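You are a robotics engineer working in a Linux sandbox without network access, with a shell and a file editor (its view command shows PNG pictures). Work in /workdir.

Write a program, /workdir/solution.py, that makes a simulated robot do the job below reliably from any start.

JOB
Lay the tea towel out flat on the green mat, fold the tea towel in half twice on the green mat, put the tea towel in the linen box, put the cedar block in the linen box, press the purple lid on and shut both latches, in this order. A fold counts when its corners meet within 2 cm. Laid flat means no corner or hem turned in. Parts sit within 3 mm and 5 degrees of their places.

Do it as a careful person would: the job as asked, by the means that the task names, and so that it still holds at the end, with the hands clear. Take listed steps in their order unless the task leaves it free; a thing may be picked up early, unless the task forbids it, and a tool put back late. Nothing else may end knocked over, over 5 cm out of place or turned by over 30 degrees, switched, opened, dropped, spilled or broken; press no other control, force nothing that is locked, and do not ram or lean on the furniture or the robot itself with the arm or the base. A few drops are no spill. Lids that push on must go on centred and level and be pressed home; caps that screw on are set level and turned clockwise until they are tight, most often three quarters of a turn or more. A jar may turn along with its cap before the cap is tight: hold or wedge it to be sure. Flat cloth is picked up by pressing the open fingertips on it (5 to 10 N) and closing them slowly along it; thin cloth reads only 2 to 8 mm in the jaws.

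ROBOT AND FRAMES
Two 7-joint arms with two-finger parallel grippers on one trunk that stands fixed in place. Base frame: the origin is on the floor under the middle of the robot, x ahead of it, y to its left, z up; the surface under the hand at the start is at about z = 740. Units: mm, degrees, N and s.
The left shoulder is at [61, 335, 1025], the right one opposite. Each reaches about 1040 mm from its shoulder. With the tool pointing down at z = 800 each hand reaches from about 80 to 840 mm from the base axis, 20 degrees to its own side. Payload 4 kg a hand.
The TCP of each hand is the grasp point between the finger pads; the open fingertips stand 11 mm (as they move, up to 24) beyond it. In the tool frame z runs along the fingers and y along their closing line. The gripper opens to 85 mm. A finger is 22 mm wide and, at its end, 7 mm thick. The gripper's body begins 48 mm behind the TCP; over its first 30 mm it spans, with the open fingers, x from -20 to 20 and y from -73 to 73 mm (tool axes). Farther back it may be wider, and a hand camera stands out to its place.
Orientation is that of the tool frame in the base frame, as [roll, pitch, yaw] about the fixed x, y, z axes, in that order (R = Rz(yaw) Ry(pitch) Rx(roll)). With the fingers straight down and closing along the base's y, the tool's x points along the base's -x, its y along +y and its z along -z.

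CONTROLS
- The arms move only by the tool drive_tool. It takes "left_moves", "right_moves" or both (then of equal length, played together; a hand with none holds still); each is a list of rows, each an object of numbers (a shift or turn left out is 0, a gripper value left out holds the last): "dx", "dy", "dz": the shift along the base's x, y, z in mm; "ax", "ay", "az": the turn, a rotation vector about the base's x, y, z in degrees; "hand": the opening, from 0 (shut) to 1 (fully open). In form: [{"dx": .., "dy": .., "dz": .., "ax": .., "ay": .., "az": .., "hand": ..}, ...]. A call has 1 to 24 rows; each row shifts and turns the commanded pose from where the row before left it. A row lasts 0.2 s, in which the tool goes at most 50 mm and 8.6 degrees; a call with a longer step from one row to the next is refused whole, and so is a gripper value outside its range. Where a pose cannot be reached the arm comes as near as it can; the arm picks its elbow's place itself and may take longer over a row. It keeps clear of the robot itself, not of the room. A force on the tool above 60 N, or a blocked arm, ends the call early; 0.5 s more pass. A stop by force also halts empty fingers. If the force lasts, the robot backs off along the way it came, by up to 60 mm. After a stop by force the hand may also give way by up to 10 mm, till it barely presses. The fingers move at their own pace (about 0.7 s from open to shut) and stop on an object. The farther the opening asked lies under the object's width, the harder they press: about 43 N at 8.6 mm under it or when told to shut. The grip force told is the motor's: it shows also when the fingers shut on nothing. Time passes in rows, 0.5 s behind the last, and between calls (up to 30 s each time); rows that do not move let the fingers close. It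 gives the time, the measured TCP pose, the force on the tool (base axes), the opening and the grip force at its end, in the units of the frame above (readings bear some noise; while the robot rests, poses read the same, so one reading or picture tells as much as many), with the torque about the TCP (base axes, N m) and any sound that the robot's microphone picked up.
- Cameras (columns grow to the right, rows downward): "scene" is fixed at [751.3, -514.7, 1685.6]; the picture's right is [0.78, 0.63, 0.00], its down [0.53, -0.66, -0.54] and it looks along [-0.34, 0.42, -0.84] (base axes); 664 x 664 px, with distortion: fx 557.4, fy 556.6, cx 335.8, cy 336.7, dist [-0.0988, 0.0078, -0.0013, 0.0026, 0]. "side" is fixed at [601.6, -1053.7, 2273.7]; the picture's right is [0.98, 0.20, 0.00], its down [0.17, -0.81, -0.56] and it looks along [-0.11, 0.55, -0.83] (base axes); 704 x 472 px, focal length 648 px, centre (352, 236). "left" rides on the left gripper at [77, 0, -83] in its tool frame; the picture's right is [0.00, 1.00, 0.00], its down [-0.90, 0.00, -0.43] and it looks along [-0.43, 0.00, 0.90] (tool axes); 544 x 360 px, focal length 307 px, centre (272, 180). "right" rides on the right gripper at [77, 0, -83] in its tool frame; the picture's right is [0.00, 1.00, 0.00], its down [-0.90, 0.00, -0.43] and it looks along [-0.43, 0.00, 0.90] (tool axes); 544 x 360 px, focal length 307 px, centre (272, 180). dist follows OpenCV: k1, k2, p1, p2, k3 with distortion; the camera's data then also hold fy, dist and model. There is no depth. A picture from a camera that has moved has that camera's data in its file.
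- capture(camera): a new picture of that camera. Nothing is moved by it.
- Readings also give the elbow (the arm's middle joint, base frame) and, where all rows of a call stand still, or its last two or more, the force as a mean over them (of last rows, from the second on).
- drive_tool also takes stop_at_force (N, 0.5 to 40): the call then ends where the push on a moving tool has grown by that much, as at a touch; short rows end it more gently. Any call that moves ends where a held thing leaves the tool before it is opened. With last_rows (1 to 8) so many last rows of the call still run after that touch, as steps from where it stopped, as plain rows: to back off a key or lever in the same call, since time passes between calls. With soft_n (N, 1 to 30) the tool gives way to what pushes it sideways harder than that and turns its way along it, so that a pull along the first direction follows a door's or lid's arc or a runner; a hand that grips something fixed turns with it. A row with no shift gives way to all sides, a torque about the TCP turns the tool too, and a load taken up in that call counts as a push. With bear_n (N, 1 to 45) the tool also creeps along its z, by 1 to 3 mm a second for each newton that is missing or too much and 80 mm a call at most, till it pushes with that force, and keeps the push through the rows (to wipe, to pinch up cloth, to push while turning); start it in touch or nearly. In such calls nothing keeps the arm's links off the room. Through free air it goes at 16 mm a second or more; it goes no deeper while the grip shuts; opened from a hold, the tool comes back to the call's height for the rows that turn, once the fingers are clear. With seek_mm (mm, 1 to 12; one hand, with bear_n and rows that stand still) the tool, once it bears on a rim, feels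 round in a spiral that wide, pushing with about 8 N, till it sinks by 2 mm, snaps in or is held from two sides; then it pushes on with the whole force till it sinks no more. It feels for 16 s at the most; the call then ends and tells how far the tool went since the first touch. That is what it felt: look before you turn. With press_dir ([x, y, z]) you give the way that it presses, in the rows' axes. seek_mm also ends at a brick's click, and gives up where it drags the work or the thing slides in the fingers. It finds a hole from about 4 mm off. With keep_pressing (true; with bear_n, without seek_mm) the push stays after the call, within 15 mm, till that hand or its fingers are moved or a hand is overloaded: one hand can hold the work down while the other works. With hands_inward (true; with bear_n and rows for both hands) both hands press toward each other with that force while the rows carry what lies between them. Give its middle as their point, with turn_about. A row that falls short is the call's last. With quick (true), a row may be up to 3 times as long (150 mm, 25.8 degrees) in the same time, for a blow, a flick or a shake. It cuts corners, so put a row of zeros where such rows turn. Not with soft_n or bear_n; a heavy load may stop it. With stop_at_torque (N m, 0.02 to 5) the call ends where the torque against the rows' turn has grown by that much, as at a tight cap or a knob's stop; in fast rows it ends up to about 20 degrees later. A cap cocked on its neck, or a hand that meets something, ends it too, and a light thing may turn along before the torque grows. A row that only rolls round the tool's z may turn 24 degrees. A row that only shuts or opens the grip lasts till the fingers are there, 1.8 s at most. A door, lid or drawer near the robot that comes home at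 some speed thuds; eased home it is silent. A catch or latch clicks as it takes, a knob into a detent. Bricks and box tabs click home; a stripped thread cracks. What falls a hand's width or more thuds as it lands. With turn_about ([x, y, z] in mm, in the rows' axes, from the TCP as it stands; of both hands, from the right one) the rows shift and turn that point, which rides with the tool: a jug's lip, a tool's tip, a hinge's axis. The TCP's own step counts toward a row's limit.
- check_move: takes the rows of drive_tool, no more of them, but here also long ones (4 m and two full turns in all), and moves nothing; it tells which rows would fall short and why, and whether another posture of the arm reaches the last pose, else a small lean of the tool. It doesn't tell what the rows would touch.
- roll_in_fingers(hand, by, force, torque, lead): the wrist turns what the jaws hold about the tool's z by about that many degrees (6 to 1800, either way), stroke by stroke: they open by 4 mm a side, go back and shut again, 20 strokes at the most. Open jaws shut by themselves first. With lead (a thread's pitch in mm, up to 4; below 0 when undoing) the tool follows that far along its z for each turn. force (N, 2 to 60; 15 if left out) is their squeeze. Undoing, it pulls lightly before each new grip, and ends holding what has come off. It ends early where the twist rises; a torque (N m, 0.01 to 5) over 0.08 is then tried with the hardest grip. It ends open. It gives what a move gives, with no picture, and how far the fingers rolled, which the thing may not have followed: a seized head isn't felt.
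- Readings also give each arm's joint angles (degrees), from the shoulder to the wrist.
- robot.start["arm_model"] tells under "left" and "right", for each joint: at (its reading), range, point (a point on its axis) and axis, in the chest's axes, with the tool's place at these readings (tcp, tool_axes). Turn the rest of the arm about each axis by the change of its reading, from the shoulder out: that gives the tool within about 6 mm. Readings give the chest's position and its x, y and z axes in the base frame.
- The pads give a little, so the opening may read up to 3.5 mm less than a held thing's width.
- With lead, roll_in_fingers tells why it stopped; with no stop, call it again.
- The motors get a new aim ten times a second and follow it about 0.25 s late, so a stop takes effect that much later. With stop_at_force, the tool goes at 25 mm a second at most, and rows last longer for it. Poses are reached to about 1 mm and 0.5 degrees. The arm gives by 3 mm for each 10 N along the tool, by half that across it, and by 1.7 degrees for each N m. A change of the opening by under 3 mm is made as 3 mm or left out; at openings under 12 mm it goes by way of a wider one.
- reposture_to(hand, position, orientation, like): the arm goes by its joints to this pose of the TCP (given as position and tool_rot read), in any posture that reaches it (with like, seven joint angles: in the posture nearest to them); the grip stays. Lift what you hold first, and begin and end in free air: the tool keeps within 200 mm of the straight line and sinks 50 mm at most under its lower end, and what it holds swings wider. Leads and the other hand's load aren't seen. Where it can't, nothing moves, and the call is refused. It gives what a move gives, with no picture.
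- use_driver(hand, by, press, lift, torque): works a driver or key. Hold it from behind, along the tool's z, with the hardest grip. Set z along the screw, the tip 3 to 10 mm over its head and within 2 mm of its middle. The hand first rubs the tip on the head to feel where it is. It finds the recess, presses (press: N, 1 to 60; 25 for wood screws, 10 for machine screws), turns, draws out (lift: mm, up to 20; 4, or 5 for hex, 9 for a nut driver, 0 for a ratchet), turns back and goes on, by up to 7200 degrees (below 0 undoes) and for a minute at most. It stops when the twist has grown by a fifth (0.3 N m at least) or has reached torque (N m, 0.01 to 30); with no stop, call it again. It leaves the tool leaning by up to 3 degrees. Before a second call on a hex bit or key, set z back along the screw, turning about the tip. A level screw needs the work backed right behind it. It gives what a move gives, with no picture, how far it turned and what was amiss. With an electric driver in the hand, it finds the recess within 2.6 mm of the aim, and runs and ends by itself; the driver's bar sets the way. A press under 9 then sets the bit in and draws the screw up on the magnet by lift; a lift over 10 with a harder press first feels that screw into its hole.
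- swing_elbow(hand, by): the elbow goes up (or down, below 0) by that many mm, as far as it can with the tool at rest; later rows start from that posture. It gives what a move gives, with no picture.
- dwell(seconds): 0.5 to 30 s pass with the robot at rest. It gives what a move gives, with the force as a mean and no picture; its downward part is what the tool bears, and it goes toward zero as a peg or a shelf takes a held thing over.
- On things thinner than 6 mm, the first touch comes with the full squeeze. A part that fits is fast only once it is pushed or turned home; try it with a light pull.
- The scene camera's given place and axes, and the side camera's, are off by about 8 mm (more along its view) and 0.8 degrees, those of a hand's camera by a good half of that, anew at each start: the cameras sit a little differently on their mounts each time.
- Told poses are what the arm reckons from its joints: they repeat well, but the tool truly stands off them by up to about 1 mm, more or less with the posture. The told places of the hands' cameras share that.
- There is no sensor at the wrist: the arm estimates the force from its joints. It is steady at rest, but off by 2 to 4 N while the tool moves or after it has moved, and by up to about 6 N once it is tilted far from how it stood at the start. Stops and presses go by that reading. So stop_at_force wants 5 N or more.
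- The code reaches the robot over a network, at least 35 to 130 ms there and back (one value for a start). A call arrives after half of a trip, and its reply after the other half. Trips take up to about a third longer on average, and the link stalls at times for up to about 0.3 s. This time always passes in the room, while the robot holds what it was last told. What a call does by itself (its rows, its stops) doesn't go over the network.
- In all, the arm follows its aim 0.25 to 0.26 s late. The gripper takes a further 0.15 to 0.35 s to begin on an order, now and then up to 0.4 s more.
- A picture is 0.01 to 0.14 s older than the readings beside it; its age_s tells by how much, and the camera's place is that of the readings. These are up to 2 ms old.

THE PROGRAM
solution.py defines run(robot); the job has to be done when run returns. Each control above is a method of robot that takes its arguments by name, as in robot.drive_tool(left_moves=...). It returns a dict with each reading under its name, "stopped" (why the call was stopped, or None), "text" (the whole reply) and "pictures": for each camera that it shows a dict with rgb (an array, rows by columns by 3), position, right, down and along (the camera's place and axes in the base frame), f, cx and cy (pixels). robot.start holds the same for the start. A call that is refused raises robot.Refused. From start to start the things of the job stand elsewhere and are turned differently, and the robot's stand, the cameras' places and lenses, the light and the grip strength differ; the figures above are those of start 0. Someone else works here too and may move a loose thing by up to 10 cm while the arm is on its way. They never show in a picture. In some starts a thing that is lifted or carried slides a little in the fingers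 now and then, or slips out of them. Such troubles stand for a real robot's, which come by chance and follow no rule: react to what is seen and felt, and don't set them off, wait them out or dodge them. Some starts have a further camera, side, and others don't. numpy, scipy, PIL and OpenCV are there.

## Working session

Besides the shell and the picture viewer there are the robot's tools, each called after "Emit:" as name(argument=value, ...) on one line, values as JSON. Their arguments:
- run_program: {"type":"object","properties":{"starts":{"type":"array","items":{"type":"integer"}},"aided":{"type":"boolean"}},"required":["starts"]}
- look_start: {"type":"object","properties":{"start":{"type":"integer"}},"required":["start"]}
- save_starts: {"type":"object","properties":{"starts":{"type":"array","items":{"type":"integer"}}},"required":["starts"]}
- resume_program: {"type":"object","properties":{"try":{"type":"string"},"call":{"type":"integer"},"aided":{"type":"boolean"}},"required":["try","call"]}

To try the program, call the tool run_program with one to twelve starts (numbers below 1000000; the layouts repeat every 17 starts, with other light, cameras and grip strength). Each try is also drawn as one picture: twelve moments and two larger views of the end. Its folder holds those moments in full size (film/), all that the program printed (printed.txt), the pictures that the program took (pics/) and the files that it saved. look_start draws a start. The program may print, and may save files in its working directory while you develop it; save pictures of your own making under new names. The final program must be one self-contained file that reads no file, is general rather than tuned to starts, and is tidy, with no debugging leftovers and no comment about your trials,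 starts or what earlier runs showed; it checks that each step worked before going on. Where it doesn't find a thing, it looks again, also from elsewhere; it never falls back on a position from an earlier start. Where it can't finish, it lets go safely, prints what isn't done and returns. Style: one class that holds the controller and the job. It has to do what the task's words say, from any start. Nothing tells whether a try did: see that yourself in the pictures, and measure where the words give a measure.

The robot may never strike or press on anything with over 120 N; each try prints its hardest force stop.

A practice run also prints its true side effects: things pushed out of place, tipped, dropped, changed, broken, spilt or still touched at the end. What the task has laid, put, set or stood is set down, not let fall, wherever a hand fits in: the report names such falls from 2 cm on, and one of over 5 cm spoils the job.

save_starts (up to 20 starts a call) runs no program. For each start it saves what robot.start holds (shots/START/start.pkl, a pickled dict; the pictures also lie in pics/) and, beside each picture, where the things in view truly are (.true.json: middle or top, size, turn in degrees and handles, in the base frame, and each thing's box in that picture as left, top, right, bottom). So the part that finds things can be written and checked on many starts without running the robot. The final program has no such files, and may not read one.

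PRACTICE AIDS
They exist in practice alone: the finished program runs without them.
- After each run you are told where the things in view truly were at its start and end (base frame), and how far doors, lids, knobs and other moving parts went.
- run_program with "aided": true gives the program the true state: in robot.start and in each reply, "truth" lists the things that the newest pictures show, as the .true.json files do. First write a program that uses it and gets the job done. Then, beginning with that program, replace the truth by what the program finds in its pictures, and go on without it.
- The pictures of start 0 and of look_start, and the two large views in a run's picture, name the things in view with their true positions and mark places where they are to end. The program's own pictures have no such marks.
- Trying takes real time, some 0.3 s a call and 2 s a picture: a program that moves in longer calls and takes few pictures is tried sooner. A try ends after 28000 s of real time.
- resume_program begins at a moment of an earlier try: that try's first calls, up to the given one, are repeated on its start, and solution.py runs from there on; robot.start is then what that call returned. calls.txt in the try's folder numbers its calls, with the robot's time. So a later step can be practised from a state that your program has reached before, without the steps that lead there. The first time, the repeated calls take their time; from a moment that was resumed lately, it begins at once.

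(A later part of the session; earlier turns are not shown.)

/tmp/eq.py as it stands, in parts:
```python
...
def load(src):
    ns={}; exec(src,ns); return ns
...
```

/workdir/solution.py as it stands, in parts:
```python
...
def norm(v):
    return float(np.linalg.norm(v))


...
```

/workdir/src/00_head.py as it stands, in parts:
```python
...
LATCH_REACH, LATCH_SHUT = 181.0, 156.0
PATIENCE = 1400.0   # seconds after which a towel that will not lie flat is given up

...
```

Emit:
run_program(starts=[167,168,169,170,171,172,173,174,175,176], aided=false)

```text
start 167: the program ran to its end; ended at 1446 s after 714 calls; force stops 0; side effects: none; picture: runs/087_start167/film.png
truly, at the start (base frame, mm): tea towel middle [794.0, -31.0, 763.0], its own corners [[760.0, 87.0, 741.0], [748.0, -57.0, 742.0], [829.0, -145.0, 741.0], [855.0, 42.0, 741.0]], 21% lying open; green mat top [490.0, -20.0, 743.0], turned -90.0 degrees; linen box top [525.0, -368.0, 744.0], turned 180.0 degrees; cedar block middle [682.0, 319.0, 749.0], turned 175.0 degrees; linen box lid middle [490.0, 338.0, 749.0], turned 180.0 degrees; linen box right latch middle [362.0, -368.0, 784.0], turned to 118.0 degrees (shut 0.0, open 120.0); linen box middle [525.0, -368.0, 775.0], turned 180.0 degrees
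truly, at the end (base frame, mm): tea towel middle [481.0, -22.0, 745.0], its own corners [[604.0, 175.0, 762.0], [611.0, -208.0, 757.0], [347.0, -219.0, 753.0], [343.0, 171.0, 753.0]], 100% lying open; green mat top [490.0, -20.0, 743.0], turned -90.0 degrees; linen box top [525.0, -368.0, 744.0], turned 180.0 degrees; cedar block middle [682.0, 319.0, 749.0], turned 175.0 degrees; linen box lid middle [490.0, 338.0, 749.0], turned -180.0 degrees; pawn middle [495.0, 727.0, 760.0], turned -83.0 degrees; die middle [552.0, 727.0, 751.0], turned -85.0 degrees; pawn middle [495.0, 783.0, 760.0], turned -97.0 degrees; linen box right latch middle [362.0, -368.0, 784.0], turned to 118.0 degrees (shut 0.0, open 120.0); counter tub middle [552.0, 783.0, 757.0], turned -92.0 degrees; dice shaker middle [615.0, 727.0, 760.0], turned -87.0 degrees; linen box middle [525.0, -368.0, 775.0], turned 180.0 degrees; counter tub middle [552.0, 839.0, 757.0], turned -93.0 degrees; card pack middle [612.0, 815.0, 761.0], turned -94.0 degrees; die middle [552.0, 895.0, 751.0], turned -84.0 degrees; linen box left latch middle [688.0, -368.0, 784.0], turned to 118.0 degrees (shut 0.0, open 120.0)
truly, parts that move: linen box right latch turns from 0 (shut) to 120 (open) degrees: 118 at the start, 118 to 118 on the way, 118 at the end; linen box left latch turns from 0 (shut) to 120 (open) degrees: 118 at the start, 118 to 118 on the way, 118 at the end; games box right latch turns from 0 (shut) to 120 (open) degrees: 118 at the start, 118 to 118 on the way, 118 at the end
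Trouble: the tea towel is not laid flat
Trouble: the tea towel is not laid flat
Trouble: the tea towel is not laid flat
Not done: lay the tea towel flat, fold it twice and put it in the box; put the cedar block in the box; press the lid on; shut both latches

start 168: the program ran to its end; ended at 1317 s after 648 calls; force stops 0; side effects: none; picture: runs/087_start168/film.png
truly, at the start (base frame, mm): tea towel middle [728.0, -29.0, 763.0], its own corners [[778.0, 82.0, 741.0], [676.0, -26.0, 741.0], [721.0, -145.0, 741.0], [842.0, -6.0, 741.0]], 25% lying open; green mat top [390.0, -20.0, 743.0], turned -90.0 degrees; linen box top [425.0, -368.0, 744.0], turned 180.0 degrees; cedar block middle [693.0, 212.0, 749.0], turned -49.0 degrees; linen box lid middle [390.0, 338.0, 749.0], turned 180.0 degrees; linen box left latch middle [588.0, -368.0, 784.0], turned to 118.0 degrees (shut 0.0, open 120.0); tennis ball middle [685.0, -281.0, 778.0], turned 82.0 degrees; linen box middle [425.0, -368.0, 775.0], turned 180.0 degrees; ball dish middle [685.0, -281.0, 755.0], turned -98.0 degrees; linen box right latch middle [262.0, -368.0, 784.0], turned to 118.0 degrees (shut 0.0, open 120.0)
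truly, at the end (base frame, mm): tea towel middle [448.0, -354.0, 747.0], its own corners [[540.0, -299.0, 745.0], [525.0, -310.0, 744.0], [543.0, -299.0, 758.0], [542.0, -295.0, 760.0]], 26% lying open; green mat top [390.0, -20.0, 743.0], turned -90.0 degrees; linen box top [427.0, -366.0, 744.0], turned 178.0 degrees; cedar block middle [495.0, -322.0, 759.0], turned -93.0 degrees; linen box lid middle [427.0, -366.0, 807.0], turned 179.0 degrees; pawn middle [395.0, 727.0, 760.0], turned -83.0 degrees; die middle [452.0, 727.0, 751.0], turned -85.0 degrees; counter tub middle [452.0, 783.0, 757.0], turned -92.0 degrees; pawn middle [395.0, 783.0, 760.0], turned -97.0 degrees; linen box middle [427.0, -366.0, 775.0], turned 178.0 degrees; linen box left latch middle [573.0, -370.0, 806.0], turned to -0.0 degrees (shut 0.0, open 120.0); linen box right latch middle [282.0, -362.0, 806.0], turned to -0.0 degrees (shut 0.0, open 120.0); counter tub middle [452.0, 839.0, 757.0], turned -93.0 degrees; yellow t-shirt middle [725.0, -634.0, 776.0], its own corners (two of the hem, then the upper outer ends) [[655.0, -636.0, 745.0], [713.0, -634.0, 745.0], [752.0, -731.0, 745.0], [664.0, -556.0, 750.0]], the middle of its top edge [831.0, -650.0, 746.0], 21% lying open; wooden insert middle [635.0, 795.0, 759.0], turned -91.0 degrees; wash basket middle [730.0, -645.0, 777.0], turned -90.0 degrees
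truly, parts that move: linen box left latch turns from 0 (shut) to 120 (open) degrees: 118 at the start, -0 to 118.6 on the way, -0 at the end; linen box right latch turns from 0 (shut) to 120 (open) degrees: 118 at the start, -0 to 120 on the way, -0 at the end
The job is done.

start 169: the program ran to its end; ended at 1013 s after 488 calls; force stops 0; side effects: none; picture: runs/087_start169/film.png
truly, at the start (base frame, mm): tea towel middle [701.0, 42.0, 760.0], its own corners [[709.0, 161.0, 741.0], [646.0, 36.0, 741.0], [686.0, -75.0, 741.0], [786.0, 116.0, 741.0]], 26% lying open; green mat top [440.0, 30.0, 743.0], turned -90.0 degrees; linen box top [475.0, -318.0, 744.0], turned -180.0 degrees; cedar block middle [792.0, 166.0, 749.0], turned -175.0 degrees; linen box lid middle [440.0, 388.0, 749.0], turned -180.0 degrees; linen box middle [475.0, -318.0, 775.0], turned -180.0 degrees; linen box left latch middle [639.0, -318.0, 784.0], turned to 118.0 degrees (shut 0.0, open 120.0); tennis ball middle [690.0, -232.0, 778.0], turned 100.0 degrees; linen box right latch middle [312.0, -318.0, 784.0], turned to 118.0 degrees (shut 0.0, open 120.0); ball dish middle [690.0, -232.0, 755.0], turned -80.0 degrees
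truly, at the end (base frame, mm): tea towel middle [494.0, -305.0, 748.0], its own corners [[579.0, -241.0, 746.0], [581.0, -241.0, 744.0], [589.0, -246.0, 760.0], [590.0, -245.0, 759.0]], 27% lying open; green mat top [440.0, 30.0, 743.0], turned -90.0 degrees; linen box top [476.0, -317.0, 744.0], turned -180.0 degrees; cedar block middle [542.0, -267.0, 758.0], turned 91.0 degrees; linen box lid middle [476.0, -317.0, 807.0], turned -180.0 degrees; linen box right latch middle [331.0, -317.0, 806.0], turned to -0.0 degrees (shut 0.0, open 120.0); linen box middle [476.0, -317.0, 775.0], turned -180.0 degrees; linen box left latch middle [621.0, -317.0, 806.0], turned to -0.0 degrees (shut 0.0, open 120.0); yellow t-shirt middle [775.0, -584.0, 776.0], its own corners (two of the hem, then the upper outer ends) [[706.0, -586.0, 745.0], [763.0, -584.0, 745.0], [803.0, -681.0, 745.0], [714.0, -505.0, 750.0]], the middle of its top edge [882.0, -599.0, 746.0], 21% lying open; wash basket middle [780.0, -595.0, 777.0], turned -90.0 degrees
truly, parts that move: linen box left latch turns from 0 (shut) to 120 (open) degrees: 118 at the start, -0 to 118.7 on the way, -0 at the end; linen box right latch turns from 0 (shut) to 120 (open) degrees: 118 at the start, -0 to 119.4 on the way, -0 at the end
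The job is done.

start 170: the program ran to its end; ended at 755 s after 387 calls; force stops 0; side effects: none; picture: runs/087_start170/film.png
truly, at the start (base frame, mm): tea towel middle [700.0, -63.0, 762.0], its own corners [[757.0, 39.0, 742.0], [650.0, -60.0, 741.0], [682.0, -189.0, 742.0], [801.0, -45.0, 741.0]], 24% lying open; green mat top [390.0, -20.0, 743.0], turned -90.0 degrees; linen box top [425.0, -368.0, 744.0], turned -180.0 degrees; cedar block middle [664.0, 218.0, 749.0], turned -156.0 degrees; linen box lid middle [390.0, 338.0, 749.0], turned -180.0 degrees; linen box middle [425.0, -368.0, 775.0], turned -180.0 degrees; linen box left latch middle [589.0, -368.0, 784.0], turned to 118.0 degrees (shut 0.0, open 120.0); tennis ball middle [656.0, -239.0, 778.0], turned 125.0 degrees; ball dish middle [656.0, -239.0, 755.0], turned -55.0 degrees; linen box right latch middle [262.0, -368.0, 784.0], turned to 118.0 degrees (shut 0.0, open 120.0)
truly, at the end (base frame, mm): tea towel middle [440.0, -360.0, 747.0], its own corners [[535.0, -300.0, 751.0], [532.0, -301.0, 744.0], [537.0, -304.0, 756.0], [535.0, -297.0, 759.0]], 26% lying open; green mat top [390.0, -20.0, 743.0], turned -90.0 degrees; linen box top [422.0, -369.0, 744.0], turned 178.0 degrees; cedar block middle [488.0, -321.0, 758.0], turned 88.0 degrees; linen box lid middle [422.0, -369.0, 807.0], turned 178.0 degrees; pawn middle [395.0, 727.0, 760.0], turned -83.0 degrees; die middle [452.0, 727.0, 751.0], turned -85.0 degrees; dice shaker middle [515.0, 727.0, 760.0], turned -87.0 degrees; counter tub middle [452.0, 783.0, 757.0], turned -92.0 degrees; pawn middle [395.0, 783.0, 760.0], turned -97.0 degrees; linen box middle [422.0, -369.0, 775.0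], turned 178.0 degrees; linen box left latch middle [567.0, -374.0, 806.0], turned to -0.0 degrees (shut 0.0, open 120.0); card pack middle [512.0, 815.0, 761.0], turned -94.0 degrees; counter tub middle [452.0, 839.0, 757.0], turned -93.0 degrees; linen box right latch middle [277.0, -363.0, 806.0], turned to -0.0 degrees (shut 0.0, open 120.0); yellow t-shirt middle [725.0, -634.0, 776.0], its own corners (two of the hem, then the upper outer ends) [[656.0, -636.0, 745.0], [713.0, -634.0, 745.0], [753.0, -731.0, 745.0], [665.0, -556.0, 750.0]], the middle of its top edge [832.0, -649.0, 746.0], 21% lying open
truly, parts that move: linen box left latch turns from 0 (shut) to 120 (open) degrees: 118 at the start, -0 to 118.8 on the way, -0 at the end; linen box right latch turns from 0 (shut) to 120 (open) degrees: 118 at the start, -0 to 120 on the way, -0 at the end; games box right latch turns from 0 (shut) to 120 (open) degrees: 118 at the start, 118 to 118 on the way, 118 at the end
The job is done.

start 171: the program ran to its end; ended at 566 s after 279 calls; force stops 0; side effects: none; picture: runs/087_start171/film.png
truly, at the start (base frame, mm): tea towel middle [680.0, -32.0, 763.0], its own corners [[689.0, 81.0, 742.0], [627.0, -49.0, 741.0], [682.0, -138.0, 741.0], [767.0, 14.0, 742.0]], 20% lying open; green mat top [440.0, 30.0, 743.0], turned -90.0 degrees; linen box top [475.0, -318.0, 744.0], turned -180.0 degrees; cedar block middle [641.0, 254.0, 749.0], turned -107.0 degrees; linen box lid middle [440.0, 388.0, 749.0], turned -180.0 degrees; linen box middle [475.0, -318.0, 775.0], turned -180.0 degrees; linen box left latch middle [639.0, -318.0, 784.0], turned to 118.0 degrees (shut 0.0, open 120.0); linen box right latch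 middle [312.0, -318.0, 784.0], turned to 118.0 degrees (shut 0.0, open 120.0); tennis ball middle [700.0, -206.0, 778.0], turned 95.0 degrees; ball dish middle [700.0, -206.0, 755.0], turned -85.0 degrees
truly, at the end (base frame, mm): tea towel middle [489.0, -310.0, 747.0], its own corners [[575.0, -247.0, 746.0], [575.0, -249.0, 744.0], [589.0, -250.0, 747.0], [588.0, -246.0, 744.0]], 28% lying open; green mat top [440.0, 30.0, 743.0], turned -90.0 degrees; cedar block middle [539.0, -265.0, 759.0], turned 89.0 degrees; linen box lid middle [477.0, -316.0, 807.0], turned -180.0 degrees; pawn middle [445.0, 777.0, 760.0], turned -83.0 degrees; die middle [502.0, 777.0, 751.0], turned -85.0 degrees; dice shaker middle [565.0, 777.0, 760.0], turned -87.0 degrees; pawn middle [445.0, 833.0, 760.0], turned -97.0 degrees; counter tub middle [502.0, 833.0, 757.0], turned -92.0 degrees; linen box right latch middle [332.0, -316.0, 806.0], turned to -0.0 degrees (shut 0.0, open 120.0); linen box middle [477.0, -316.0, 775.0], turned 180.0 degrees; card pack middle [562.0, 865.0, 761.0], turned -94.0 degrees; counter tub middle [502.0, 889.0, 757.0], turned -93.0 degrees; linen box left latch middle [622.0, -316.0, 806.0], turned to -0.0 degrees (shut 0.0, open 120.0); yellow t-shirt middle [775.0, -584.0, 776.0], its own corners (two of the hem, then the upper outer ends) [[706.0, -586.0, 745.0], [763.0, -584.0, 745.0], [803.0, -681.0, 745.0], [714.0, -505.0, 750.0]], the middle of its top edge [882.0, -599.0, 746.0], 21% lying open; wash basket middle [780.0, -595.0, 777.0], turned -90.0 degrees
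truly, parts that move: linen box left latch turns from 0 (shut) to 120 (open) degrees: 118 at the start, -0 to 119.4 on the way, -0 at the end; linen box right latch turns from 0 (shut) to 120 (open) degrees: 118 at the start, -0 to 119.9 on the way, -0 at the end
The job is done.

start 172: the program ran to its end; ended at 659 s after 340 calls; force stops 0; side effects: none; picture: runs/087_start172/film.png
truly, at the start (base frame, mm): tea towel middle [727.0, -22.0, 760.0], its own corners [[772.0, 93.0, 742.0], [671.0, -14.0, 742.0], [683.0, -144.0, 741.0], [844.0, 28.0, 741.0]], 24% lying open; green mat top [440.0, 30.0, 743.0], turned -90.0 degrees; linen box top [475.0, -318.0, 744.0], turned -180.0 degrees; cedar block middle [697.0, 237.0, 749.0], turned -26.0 degrees; linen box lid middle [440.0, 388.0, 749.0], turned -180.0 degrees; linen box right latch middle [312.0, -318.0, 784.0], turned to 118.0 degrees (shut 0.0, open 120.0); linen box middle [475.0, -318.0, 775.0], turned -180.0 degrees; linen box left latch middle [639.0, -318.0, 784.0], turned to 118.0 degrees (shut 0.0, open 120.0); tennis ball middle [699.0, -259.0, 778.0], turned 104.0 degrees
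truly, at the end (base frame, mm): tea towel middle [495.0, -300.0, 747.0], its own corners [[585.0, -240.0, 755.0], [590.0, -247.0, 750.0], [587.0, -244.0, 760.0], [586.0, -239.0, 759.0]], 26% lying open; green mat top [440.0, 30.0, 743.0], turned -90.0 degrees; linen box top [476.0, -314.0, 744.0], turned 178.0 degrees; cedar block middle [543.0, -268.0, 758.0], turned -94.0 degrees; linen box lid middle [476.0, -314.0, 807.0], turned 177.0 degrees; pawn middle [445.0, 777.0, 760.0], turned -83.0 degrees; die middle [502.0, 777.0, 751.0], turned -85.0 degrees; dice shaker middle [565.0, 777.0, 760.0], turned -87.0 degrees; pawn middle [445.0, 833.0, 760.0], turned -97.0 degrees; counter tub middle [502.0, 833.0, 757.0], turned -92.0 degrees; linen box right latch middle [331.0, -308.0, 806.0], turned to -0.0 degrees (shut 0.0, open 120.0); linen box middle [476.0, -314.0, 775.0], turned 178.0 degrees; card pack middle [562.0, 865.0, 761.0], turned -94.0 degrees; counter tub middle [502.0, 889.0, 757.0], turned -93.0 degrees; linen box left latch middle [621.0, -320.0, 806.0], turned to -0.0 degrees (shut 0.0, open 120.0); yellow t-shirt middle [775.0, -584.0, 776.0], its own corners (two of the hem, then the upper outer ends) [[706.0, -586.0, 745.0], [763.0, -584.0, 745.0], [803.0, -681.0, 745.0], [714.0, -505.0, 750.0]], the middle of its top edge [882.0, -599.0, 746.0], 21% lying open
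truly, parts that move: linen box right latch turns from 0 (shut) to 120 (open) degrees: 118 at the start, -0 to 119.3 on the way, -0 at the end; linen box left latch turns from 0 (shut) to 120 (open) degrees: 118 at the start, -0 to 118.7 on the way, -0 at the end
The job is done.

start 173: the program ran to its end; ended at 689 s after 330 calls; force stops 0; side effects: none; picture: runs/087_start173/film.png
truly, at the start (base frame, mm): tea towel middle [712.0, -70.0, 765.0], its own corners [[715.0, 52.0, 742.0], [656.0, -86.0, 742.0], [730.0, -184.0, 741.0], [749.0, 6.0, 741.0]], 21% lying open; green mat top [390.0, -20.0, 743.0], turned -90.0 degrees; linen box top [425.0, -368.0, 744.0], turned -180.0 degrees; cedar block middle [678.0, 266.0, 749.0], turned -152.0 degrees; linen box lid middle [390.0, 338.0, 749.0], turned -180.0 degrees; linen box middle [425.0, -368.0, 775.0], turned -180.0 degrees; linen box left latch middle [589.0, -368.0, 784.0], turned to 118.0 degrees (shut 0.0, open 120.0); linen box right latch middle [262.0, -368.0, 784.0], turned to 118.0 degrees (shut 0.0, open 120.0); tennis ball middle [688.0, -258.0, 778.0], turned 61.0 degrees; ball dish middle [688.0, -258.0, 755.0], turned -119.0 degrees
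truly, at the end (base frame, mm): tea towel middle [454.0, -350.0, 749.0], its own corners [[536.0, -294.0, 747.0], [537.0, -297.0, 744.0], [543.0, -302.0, 765.0], [543.0, -299.0, 767.0]], 25% lying open; green mat top [390.0, -20.0, 743.0], turned -90.0 degrees; linen box top [426.0, -366.0, 744.0], turned 180.0 degrees; cedar block middle [490.0, -319.0, 758.0], turned 85.0 degrees; linen box lid middle [426.0, -366.0, 807.0], turned 180.0 degrees; dice shaker middle [515.0, 727.0, 760.0], turned -87.0 degrees; linen box middle [426.0, -366.0, 775.0], turned 180.0 degrees; linen box left latch middle [571.0, -367.0, 806.0], turned to -0.0 degrees (shut 0.0, open 120.0); linen box right latch middle [280.0, -365.0, 806.0], turned to -0.0 degrees (shut 0.0, open 120.0); yellow t-shirt middle [725.0, -634.0, 776.0], its own corners (two of the hem, then the upper outer ends) [[656.0, -636.0, 745.0], [713.0, -634.0, 745.0], [753.0, -731.0, 745.0], [665.0, -556.0, 750.0]], the middle of its top edge [832.0, -649.0, 746.0], 21% lying open; wooden insert middle [635.0, 795.0, 759.0], turned -91.0 degrees; wash basket middle [730.0, -645.0, 777.0], turned -90.0 degrees
truly, parts that move: linen box left latch turns from 0 (shut) to 120 (open) degrees: 118 at the start, -0 to 118.7 on the way, -0 at the end; linen box right latch turns from 0 (shut) to 120 (open) degrees: 118 at the start, -0 to 119.8 on the way, -0 at the end
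The job is done.

start 174: the program ran to its end; ended at 808 s after 403 calls; force stops 0; side effects: none; picture: runs/087_start174/film.png
truly, at the start (base frame, mm): tea towel middle [728.0, 49.0, 762.0], its own corners [[764.0, 155.0, 741.0], [674.0, 38.0, 742.0], [698.0, -61.0, 741.0], [778.0, 96.0, 742.0]], 18% lying open; green mat top [390.0, 30.0, 743.0], turned -90.0 degrees; linen box top [425.0, -318.0, 744.0], turned 180.0 degrees; cedar block middle [720.0, 334.0, 749.0], turned -77.0 degrees; linen box lid middle [390.0, 388.0, 749.0], turned 180.0 degrees; linen box middle [425.0, -318.0, 775.0], turned 180.0 degrees; linen box left latch middle [588.0, -318.0, 784.0], turned to 118.0 degrees (shut 0.0, open 120.0); linen box right latch middle [262.0, -318.0, 784.0], turned to 118.0 degrees (shut 0.0, open 120.0); tennis ball middle [703.0, -185.0, 778.0], turned 106.0 degrees; ball dish middle [703.0, -185.0, 755.0], turned -74.0 degrees
truly, at the end (base frame, mm): tea towel middle [450.0, -305.0, 748.0], its own corners [[543.0, -250.0, 750.0], [544.0, -254.0, 746.0], [546.0, -254.0, 758.0], [545.0, -249.0, 760.0]], 26% lying open; green mat top [390.0, 30.0, 743.0], turned -90.0 degrees; linen box top [430.0, -320.0, 744.0], turned 179.0 degrees; cedar block middle [492.0, -273.0, 758.0], turned -180.0 degrees; linen box lid middle [430.0, -320.0, 807.0], turned 179.0 degrees; pawn middle [395.0, 777.0, 760.0], turned -83.0 degrees; die middle [452.0, 777.0, 751.0], turned -85.0 degrees; dice shaker middle [515.0, 777.0, 760.0], turned -87.0 degrees; counter tub middle [452.0, 833.0, 757.0], turned -92.0 degrees; pawn middle [395.0, 833.0, 760.0], turned -97.0 degrees; linen box middle [430.0, -320.0, 775.0], turned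 179.0 degrees; card pack middle [512.0, 865.0, 761.0], turned -94.0 degrees; linen box left latch middle [576.0, -322.0, 806.0], turned to -0.0 degrees (shut 0.0, open 120.0); yellow t-shirt middle [725.0, -584.0, 776.0], its own corners (two of the hem, then the upper outer ends) [[655.0, -586.0, 745.0], [713.0, -584.0, 745.0], [752.0, -681.0, 745.0], [664.0, -506.0, 750.0]], the middle of its top edge [831.0, -600.0, 746.0], 21% lying open; linen box right latch middle [285.0, -317.0, 806.0], turned to -0.0 degrees (shut 0.0, open 120.0); wash basket middle [730.0, -595.0, 777.0], turned -90.0 degrees
truly, parts that move: linen box left latch turns from 0 (shut) to 120 (open) degrees: 118 at the start, -0 to 118.9 on the way, -0 at the end; linen box right latch turns from 0 (shut) to 120 (open) degrees: 118 at the start, -0 to 119.5 on the way, -0 at the end
The job is done.

start 175: the program ran to its end; ended at 1725 s after 897 calls; force stops 0; side effects: none; picture: runs/087_start175/film.png
truly, at the start (base frame, mm): tea towel middle [771.0, -15.0, 762.0], its own corners [[732.0, 114.0, 742.0], [717.0, -34.0, 741.0], [834.0, -85.0, 741.0], [838.0, 53.0, 741.0]], 23% lying open; green mat top [490.0, 30.0, 743.0], turned -90.0 degrees; linen box top [525.0, -318.0, 744.0], turned -180.0 degrees; cedar block middle [746.0, 441.0, 749.0], turned -73.0 degrees; linen box lid middle [490.0, 388.0, 749.0], turned -180.0 degrees; linen box right latch middle [362.0, -318.0, 784.0], turned to 118.0 degrees (shut 0.0, open 120.0); linen box middle [525.0, -318.0, 775.0], turned -180.0 degrees; linen box left latch middle [689.0, -318.0, 784.0], turned to 118.0 degrees (shut 0.0, open 120.0)
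truly, at the end (base frame, mm): tea towel middle [547.0, -297.0, 747.0], its own corners [[643.0, -241.0, 746.0], [629.0, -260.0, 746.0], [641.0, -248.0, 759.0], [639.0, -237.0, 746.0]], 26% lying open; green mat top [490.0, 30.0, 743.0], turned -90.0 degrees; linen box top [532.0, -311.0, 744.0], turned 180.0 degrees; cedar block middle [590.0, -272.0, 758.0], turned 177.0 degrees; linen box lid middle [532.0, -311.0, 807.0], turned 180.0 degrees; pawn middle [495.0, 777.0, 760.0], turned -83.0 degrees; die middle [552.0, 777.0, 751.0], turned -85.0 degrees; pawn middle [495.0, 833.0, 760.0], turned -97.0 degrees; linen box right latch middle [387.0, -311.0, 806.0], turned to -0.0 degrees (shut 0.0, open 120.0); dice shaker middle [615.0, 777.0, 760.0], turned -87.0 degrees; counter tub middle [552.0, 833.0, 757.0], turned -92.0 degrees; linen box middle [532.0, -311.0, 775.0], turned 180.0 degrees; counter tub middle [552.0, 889.0, 757.0], turned -93.0 degrees; card pack middle [612.0, 865.0, 761.0], turned -94.0 degrees; linen box left latch middle [677.0, -312.0, 806.0], turned to -0.0 degrees (shut 0.0, open 120.0); die middle [552.0, 945.0, 751.0], turned -84.0 degrees
truly, parts that move: linen box right latch turns from 0 (shut) to 120 (open) degrees: 118 at the start, -0 to 120 on the way, -0 at the end; linen box left latch turns from 0 (shut) to 120 (open) degrees: 118 at the start, -0 to 119.2 on the way, -0 at the end
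The job is done.

start 176: the program ran to its end; ended at 578 s after 313 calls; force stops 0; side effects: none; picture: runs/087_start176/film.png
truly, at the start (base frame, mm): tea towel middle [680.0, -46.0, 761.0], its own corners [[730.0, 59.0, 742.0], [624.0, -48.0, 741.0], [655.0, -152.0, 741.0], [780.0, -15.0, 741.0]], 22% lying open; green mat top [390.0, -20.0, 743.0], turned -90.0 degrees; linen box top [425.0, -368.0, 744.0], turned -180.0 degrees; cedar block middle [782.0, 122.0, 749.0], turned 177.0 degrees; linen box lid middle [390.0, 338.0, 749.0], turned -180.0 degrees; linen box middle [425.0, -368.0, 775.0], turned -180.0 degrees; linen box left latch middle [589.0, -368.0, 784.0], turned to 118.0 degrees (shut 0.0, open 120.0); tennis ball middle [650.0, -253.0, 778.0], turned 85.0 degrees; ball dish middle [650.0, -253.0, 755.0], turned -95.0 degrees; linen box right latch middle [262.0, -368.0, 784.0], turned to 118.0 degrees (shut 0.0, open 120.0)
truly, at the end (base frame, mm): tea towel middle [446.0, -347.0, 747.0], its own corners [[542.0, -295.0, 748.0], [543.0, -298.0, 747.0], [546.0, -300.0, 759.0], [543.0, -293.0, 760.0]], 27% lying open; green mat top [390.0, -20.0, 743.0], turned -90.0 degrees; linen box top [429.0, -363.0, 744.0], turned 179.0 degrees; cedar block middle [497.0, -318.0, 758.0], turned 86.0 degrees; linen box lid middle [429.0, -363.0, 807.0], turned 179.0 degrees; pawn middle [395.0, 727.0, 760.0], turned -83.0 degrees; die middle [452.0, 727.0, 751.0], turned -85.0 degrees; dice shaker middle [515.0, 727.0, 760.0], turned -87.0 degrees; counter tub middle [452.0, 783.0, 757.0], turned -92.0 degrees; pawn middle [395.0, 783.0, 760.0], turned -97.0 degrees; linen box middle [429.0, -363.0, 775.0],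 turned 179.0 degrees; card pack middle [512.0, 815.0, 761.0], turned -94.0 degrees; linen box left latch middle [574.0, -367.0, 806.0], turned to -0.0 degrees (shut 0.0, open 120.0); counter tub middle [452.0, 839.0, 757.0], turned -93.0 degrees; linen box right latch middle [284.0, -360.0, 806.0], turned to -0.0 degrees (shut 0.0, open 120.0); yellow t-shirt middle [725.0, -634.0, 776.0], its own corners (two of the hem, then the upper outer ends) [[656.0, -636.0, 745.0], [713.0, -634.0, 745.0], [753.0, -731.0, 745.0], [665.0, -556.0, 750.0]], the middle of its top edge [832.0, -649.0, 746.0], 21% lying open
truly, parts that move: linen box left latch turns from 0 (shut) to 120 (open) degrees: 118 at the start, -0 to 119.2 on the way, -0 at the end; linen box right latch turns from 0 (shut) to 120 (open) degrees: 118 at the start, -0 to 120 on the way, -0 at the end
The job is done.
```

```bash
cd /workdir && cat > /tmp/fin.py <<'E'
import glob,os,json,numpy as np,cv2
C={168:[[540,-299,745],[525,-310,744],[543,-299,758],[542,-295,760]],169:[[579,-241,746],[581,-241,744],[589,-246,760],[590,-245,759]],
170:[[535,-300,751],[532,-301,744],[537,-304,756],[535,-297,759]],171:[[575,-247,746],[575,-249,744],[589,-250,747],[588,-246,744]],
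172:[[585,-240,755],[590,-247,750],[587,-244,760],[586,-239,759]],173:[[536,-294,747],[537,-297,744],[543,-302,765],[543,-299,767]],
174:[[543,-250,750],[544,-254,746],[546,-254,758],[545,-249,760]],175:[[643,-241,746],[629,-260,746],[641,-248,759],[639,-237,746]],
176:[[542,-295,748],[543,-298,747],[546,-300,759],[543,-293,760]]}
def seq(d):
    fs=sorted(glob.glob(d+'/pics/*.png'),key=lambda f:int(os.path.basename(f).split('_')[0]))
    return [(int(os.path.basename(f).split('_')[0]),os.path.basename(f).split('_')[1][:-4],f) for f in fs]
ims=[]
for s,c in C.items():
    c=np.array(c,float); d=c[:,None]-c
    q=seq(f'runs/087_start{s}')
    idx=[i for i in range(2,len(q)-3) if q[i-2][1]=='left' and q[i-1][1]=='right' and q[i-1][0]-q[i-2][0]==1 and q[i][1]==q[i+1][1]==q[i+2][1]=='right']
    i=idx[-1]; k=next(k for k in range(i+3,len(q)) if q[k][1]=='right' and q[k][0]>q[i+2][0]+10)
    print(s,round(np.linalg.norm(d,axis=2).max(),1),round(np.linalg.norm(d[...,:2],axis=2).max(),1),len(idx),'pics after block',len(q)-k)
    a=cv2.resize(cv2.imread(q[i-6][2])[50:230,150:390],(272,204)); b=cv2.resize(cv2.imread(q[k][2])[30:195,160:380],(272,204))
    cv2.putText(a,str(s),(5,25),0,0.8,(0,0,255),2); ims.append(np.hstack([a,b]))
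cv2.imwrite('/tmp/z.png',np.vstack([np.hstack(ims[k:k+3]) for k in range(0,9,3)]))
q=[x for x in seq('runs/087_start167') if x[1]=='left' and json.load(open(x[2][:-4]+'.json'))['position'][2]>1230]
ims=[]
for n,_,f in q[-48:]:
    a=cv2.resize(cv2.imread(f)[:240,110:430],(200,150),interpolation=cv2.INTER_AREA); cv2.putText(a,str(n),(3,15),0,0.5,(0,0,255),1); ims.append(a)
ims+=[ims[0]*0]*(-len(ims)%8)
cv2.imwrite('/tmp/y.png',np.vstack([np.hstack(ims[k:k+8]) for k in range(0,len(ims),8)]))
E
python3 /tmp/fin.py; cmp solution.py final_087.py && echo same
```

```text
168 27.7 22.7 1 pics after block 19
169 18.6 11.7 1 pics after block 19
170 15.8 7.3 1 pics after block 49
171 14.4 14.3 1 pics after block 19
172 12.7 8.9 1 pics after block 19
173 23.9 10.6 1 pics after block 19
174 14.9 5.1 1 pics after block 19
175 25.1 25.1 1 pics after block 33
176 13.9 7.6 1 pics after block 33
same
```

View /tmp/z.png

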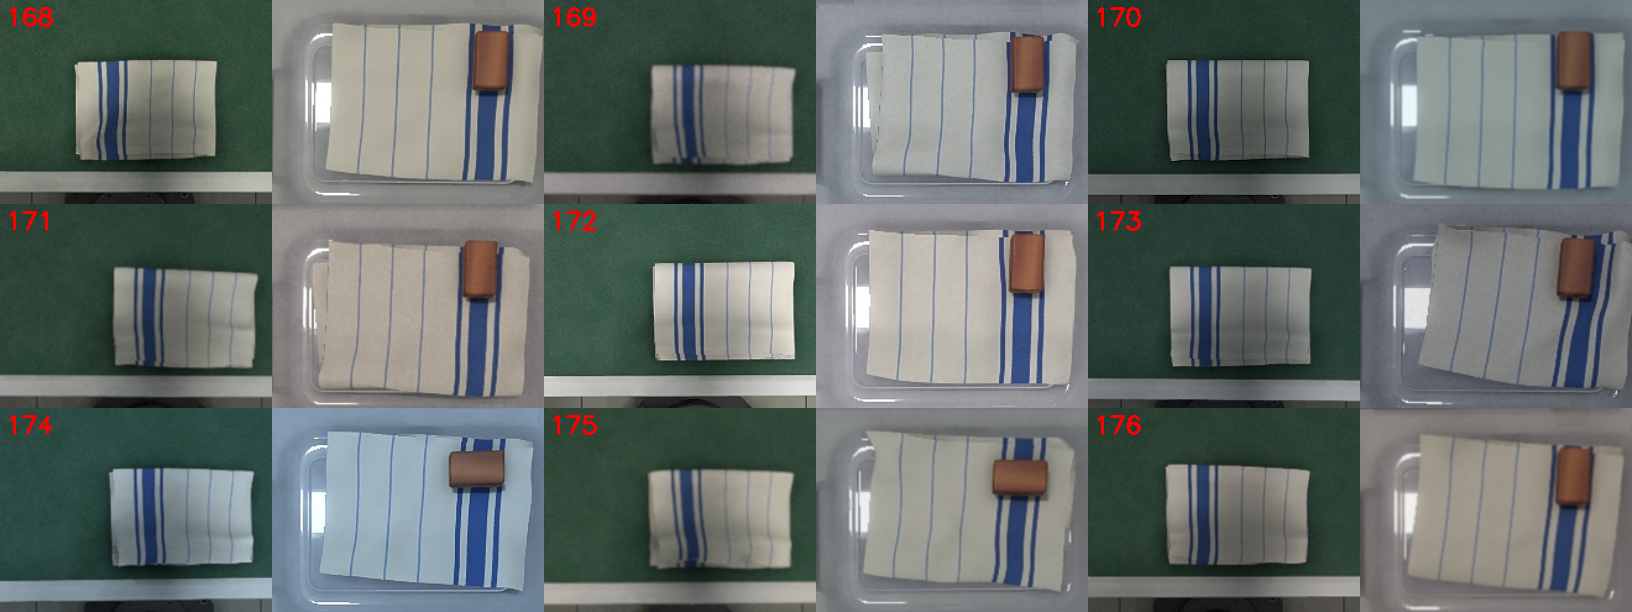

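View /tmp/y.png

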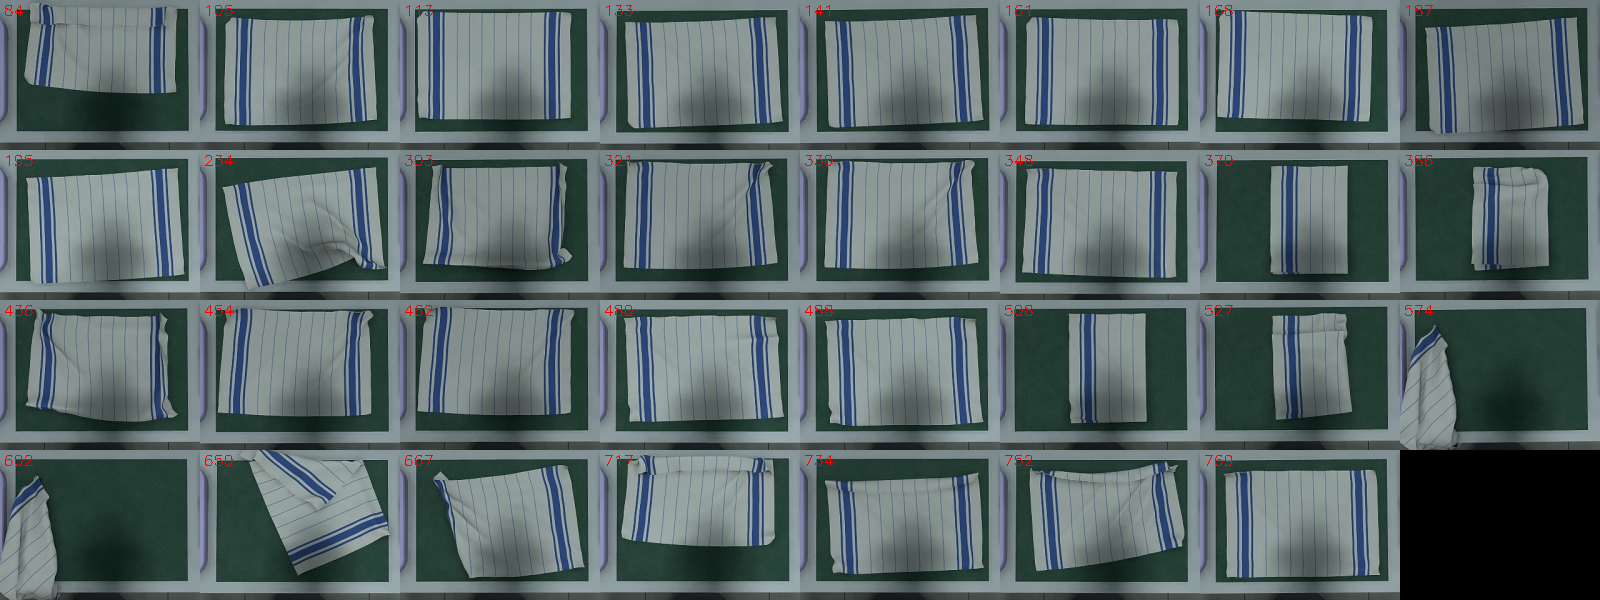

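```bash
cd /workdir && sed -i 's/^PATIENCE = 1400.0/PATIENCE = 2400.0/' solution.py src/00_head.py && python3 -m py_compile solution.py && diff final_087.py solution.py; python3 -c "import solution; print(solution.run, solution.PATIENCE)"; grep -nE "self\.(say|peek|trace|res|tired)\(|open\(|truth" solution.py; python3 - <<'E'
import glob,os,cv2,numpy as np
rows=[]
for s,n in ((170,48),(175,32),(176,32)):
    fs=sorted(glob.glob(f'runs/087_start{s}/pics/*.png'),key=lambda f:int(os.path.basename(f).split('_')[0]))[-n:][:n-8]
    for f in fs:
        a=cv2.resize(cv2.imread(f),(200,132),interpolation=cv2.INTER_AREA); cv2.putText(a,f'{s} '+os.path.basename(f)[:-4],(3,14),0,0.45,(0,0,255),1); rows.append(a)
cv2.imwrite('/tmp/z.png',np.vstack([np.hstack(rows[k:k+8]) for k in range(0,len(rows),8)]))
E
```

```text
30c30
< PATIENCE = 1400.0   # seconds after which a towel that will not lie flat is given up
---
> PATIENCE = 2400.0   # seconds after which a towel that will not lie flat is given up
<function run at 0x7f211012dbc0> 2400.0
```

View /tmp/z.png

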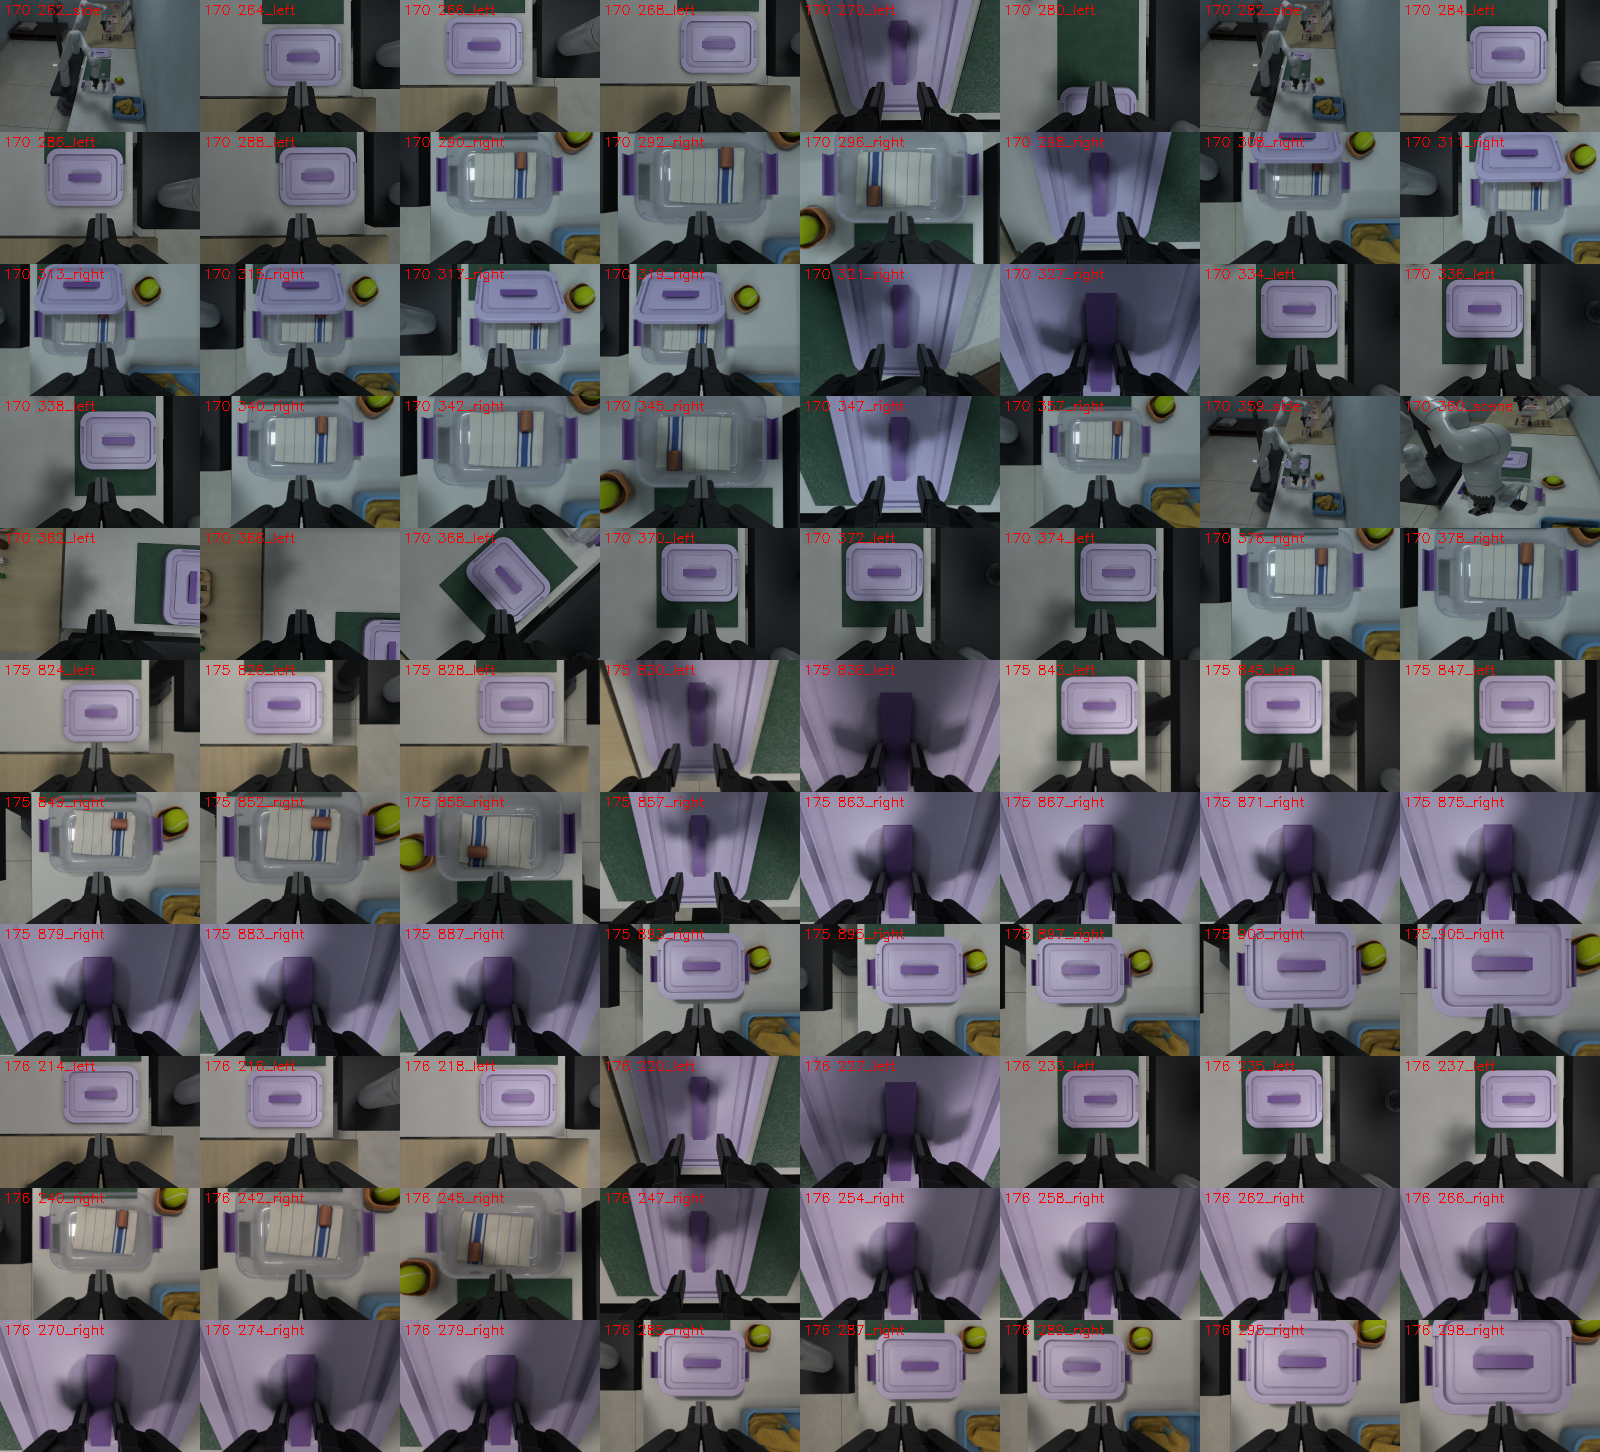

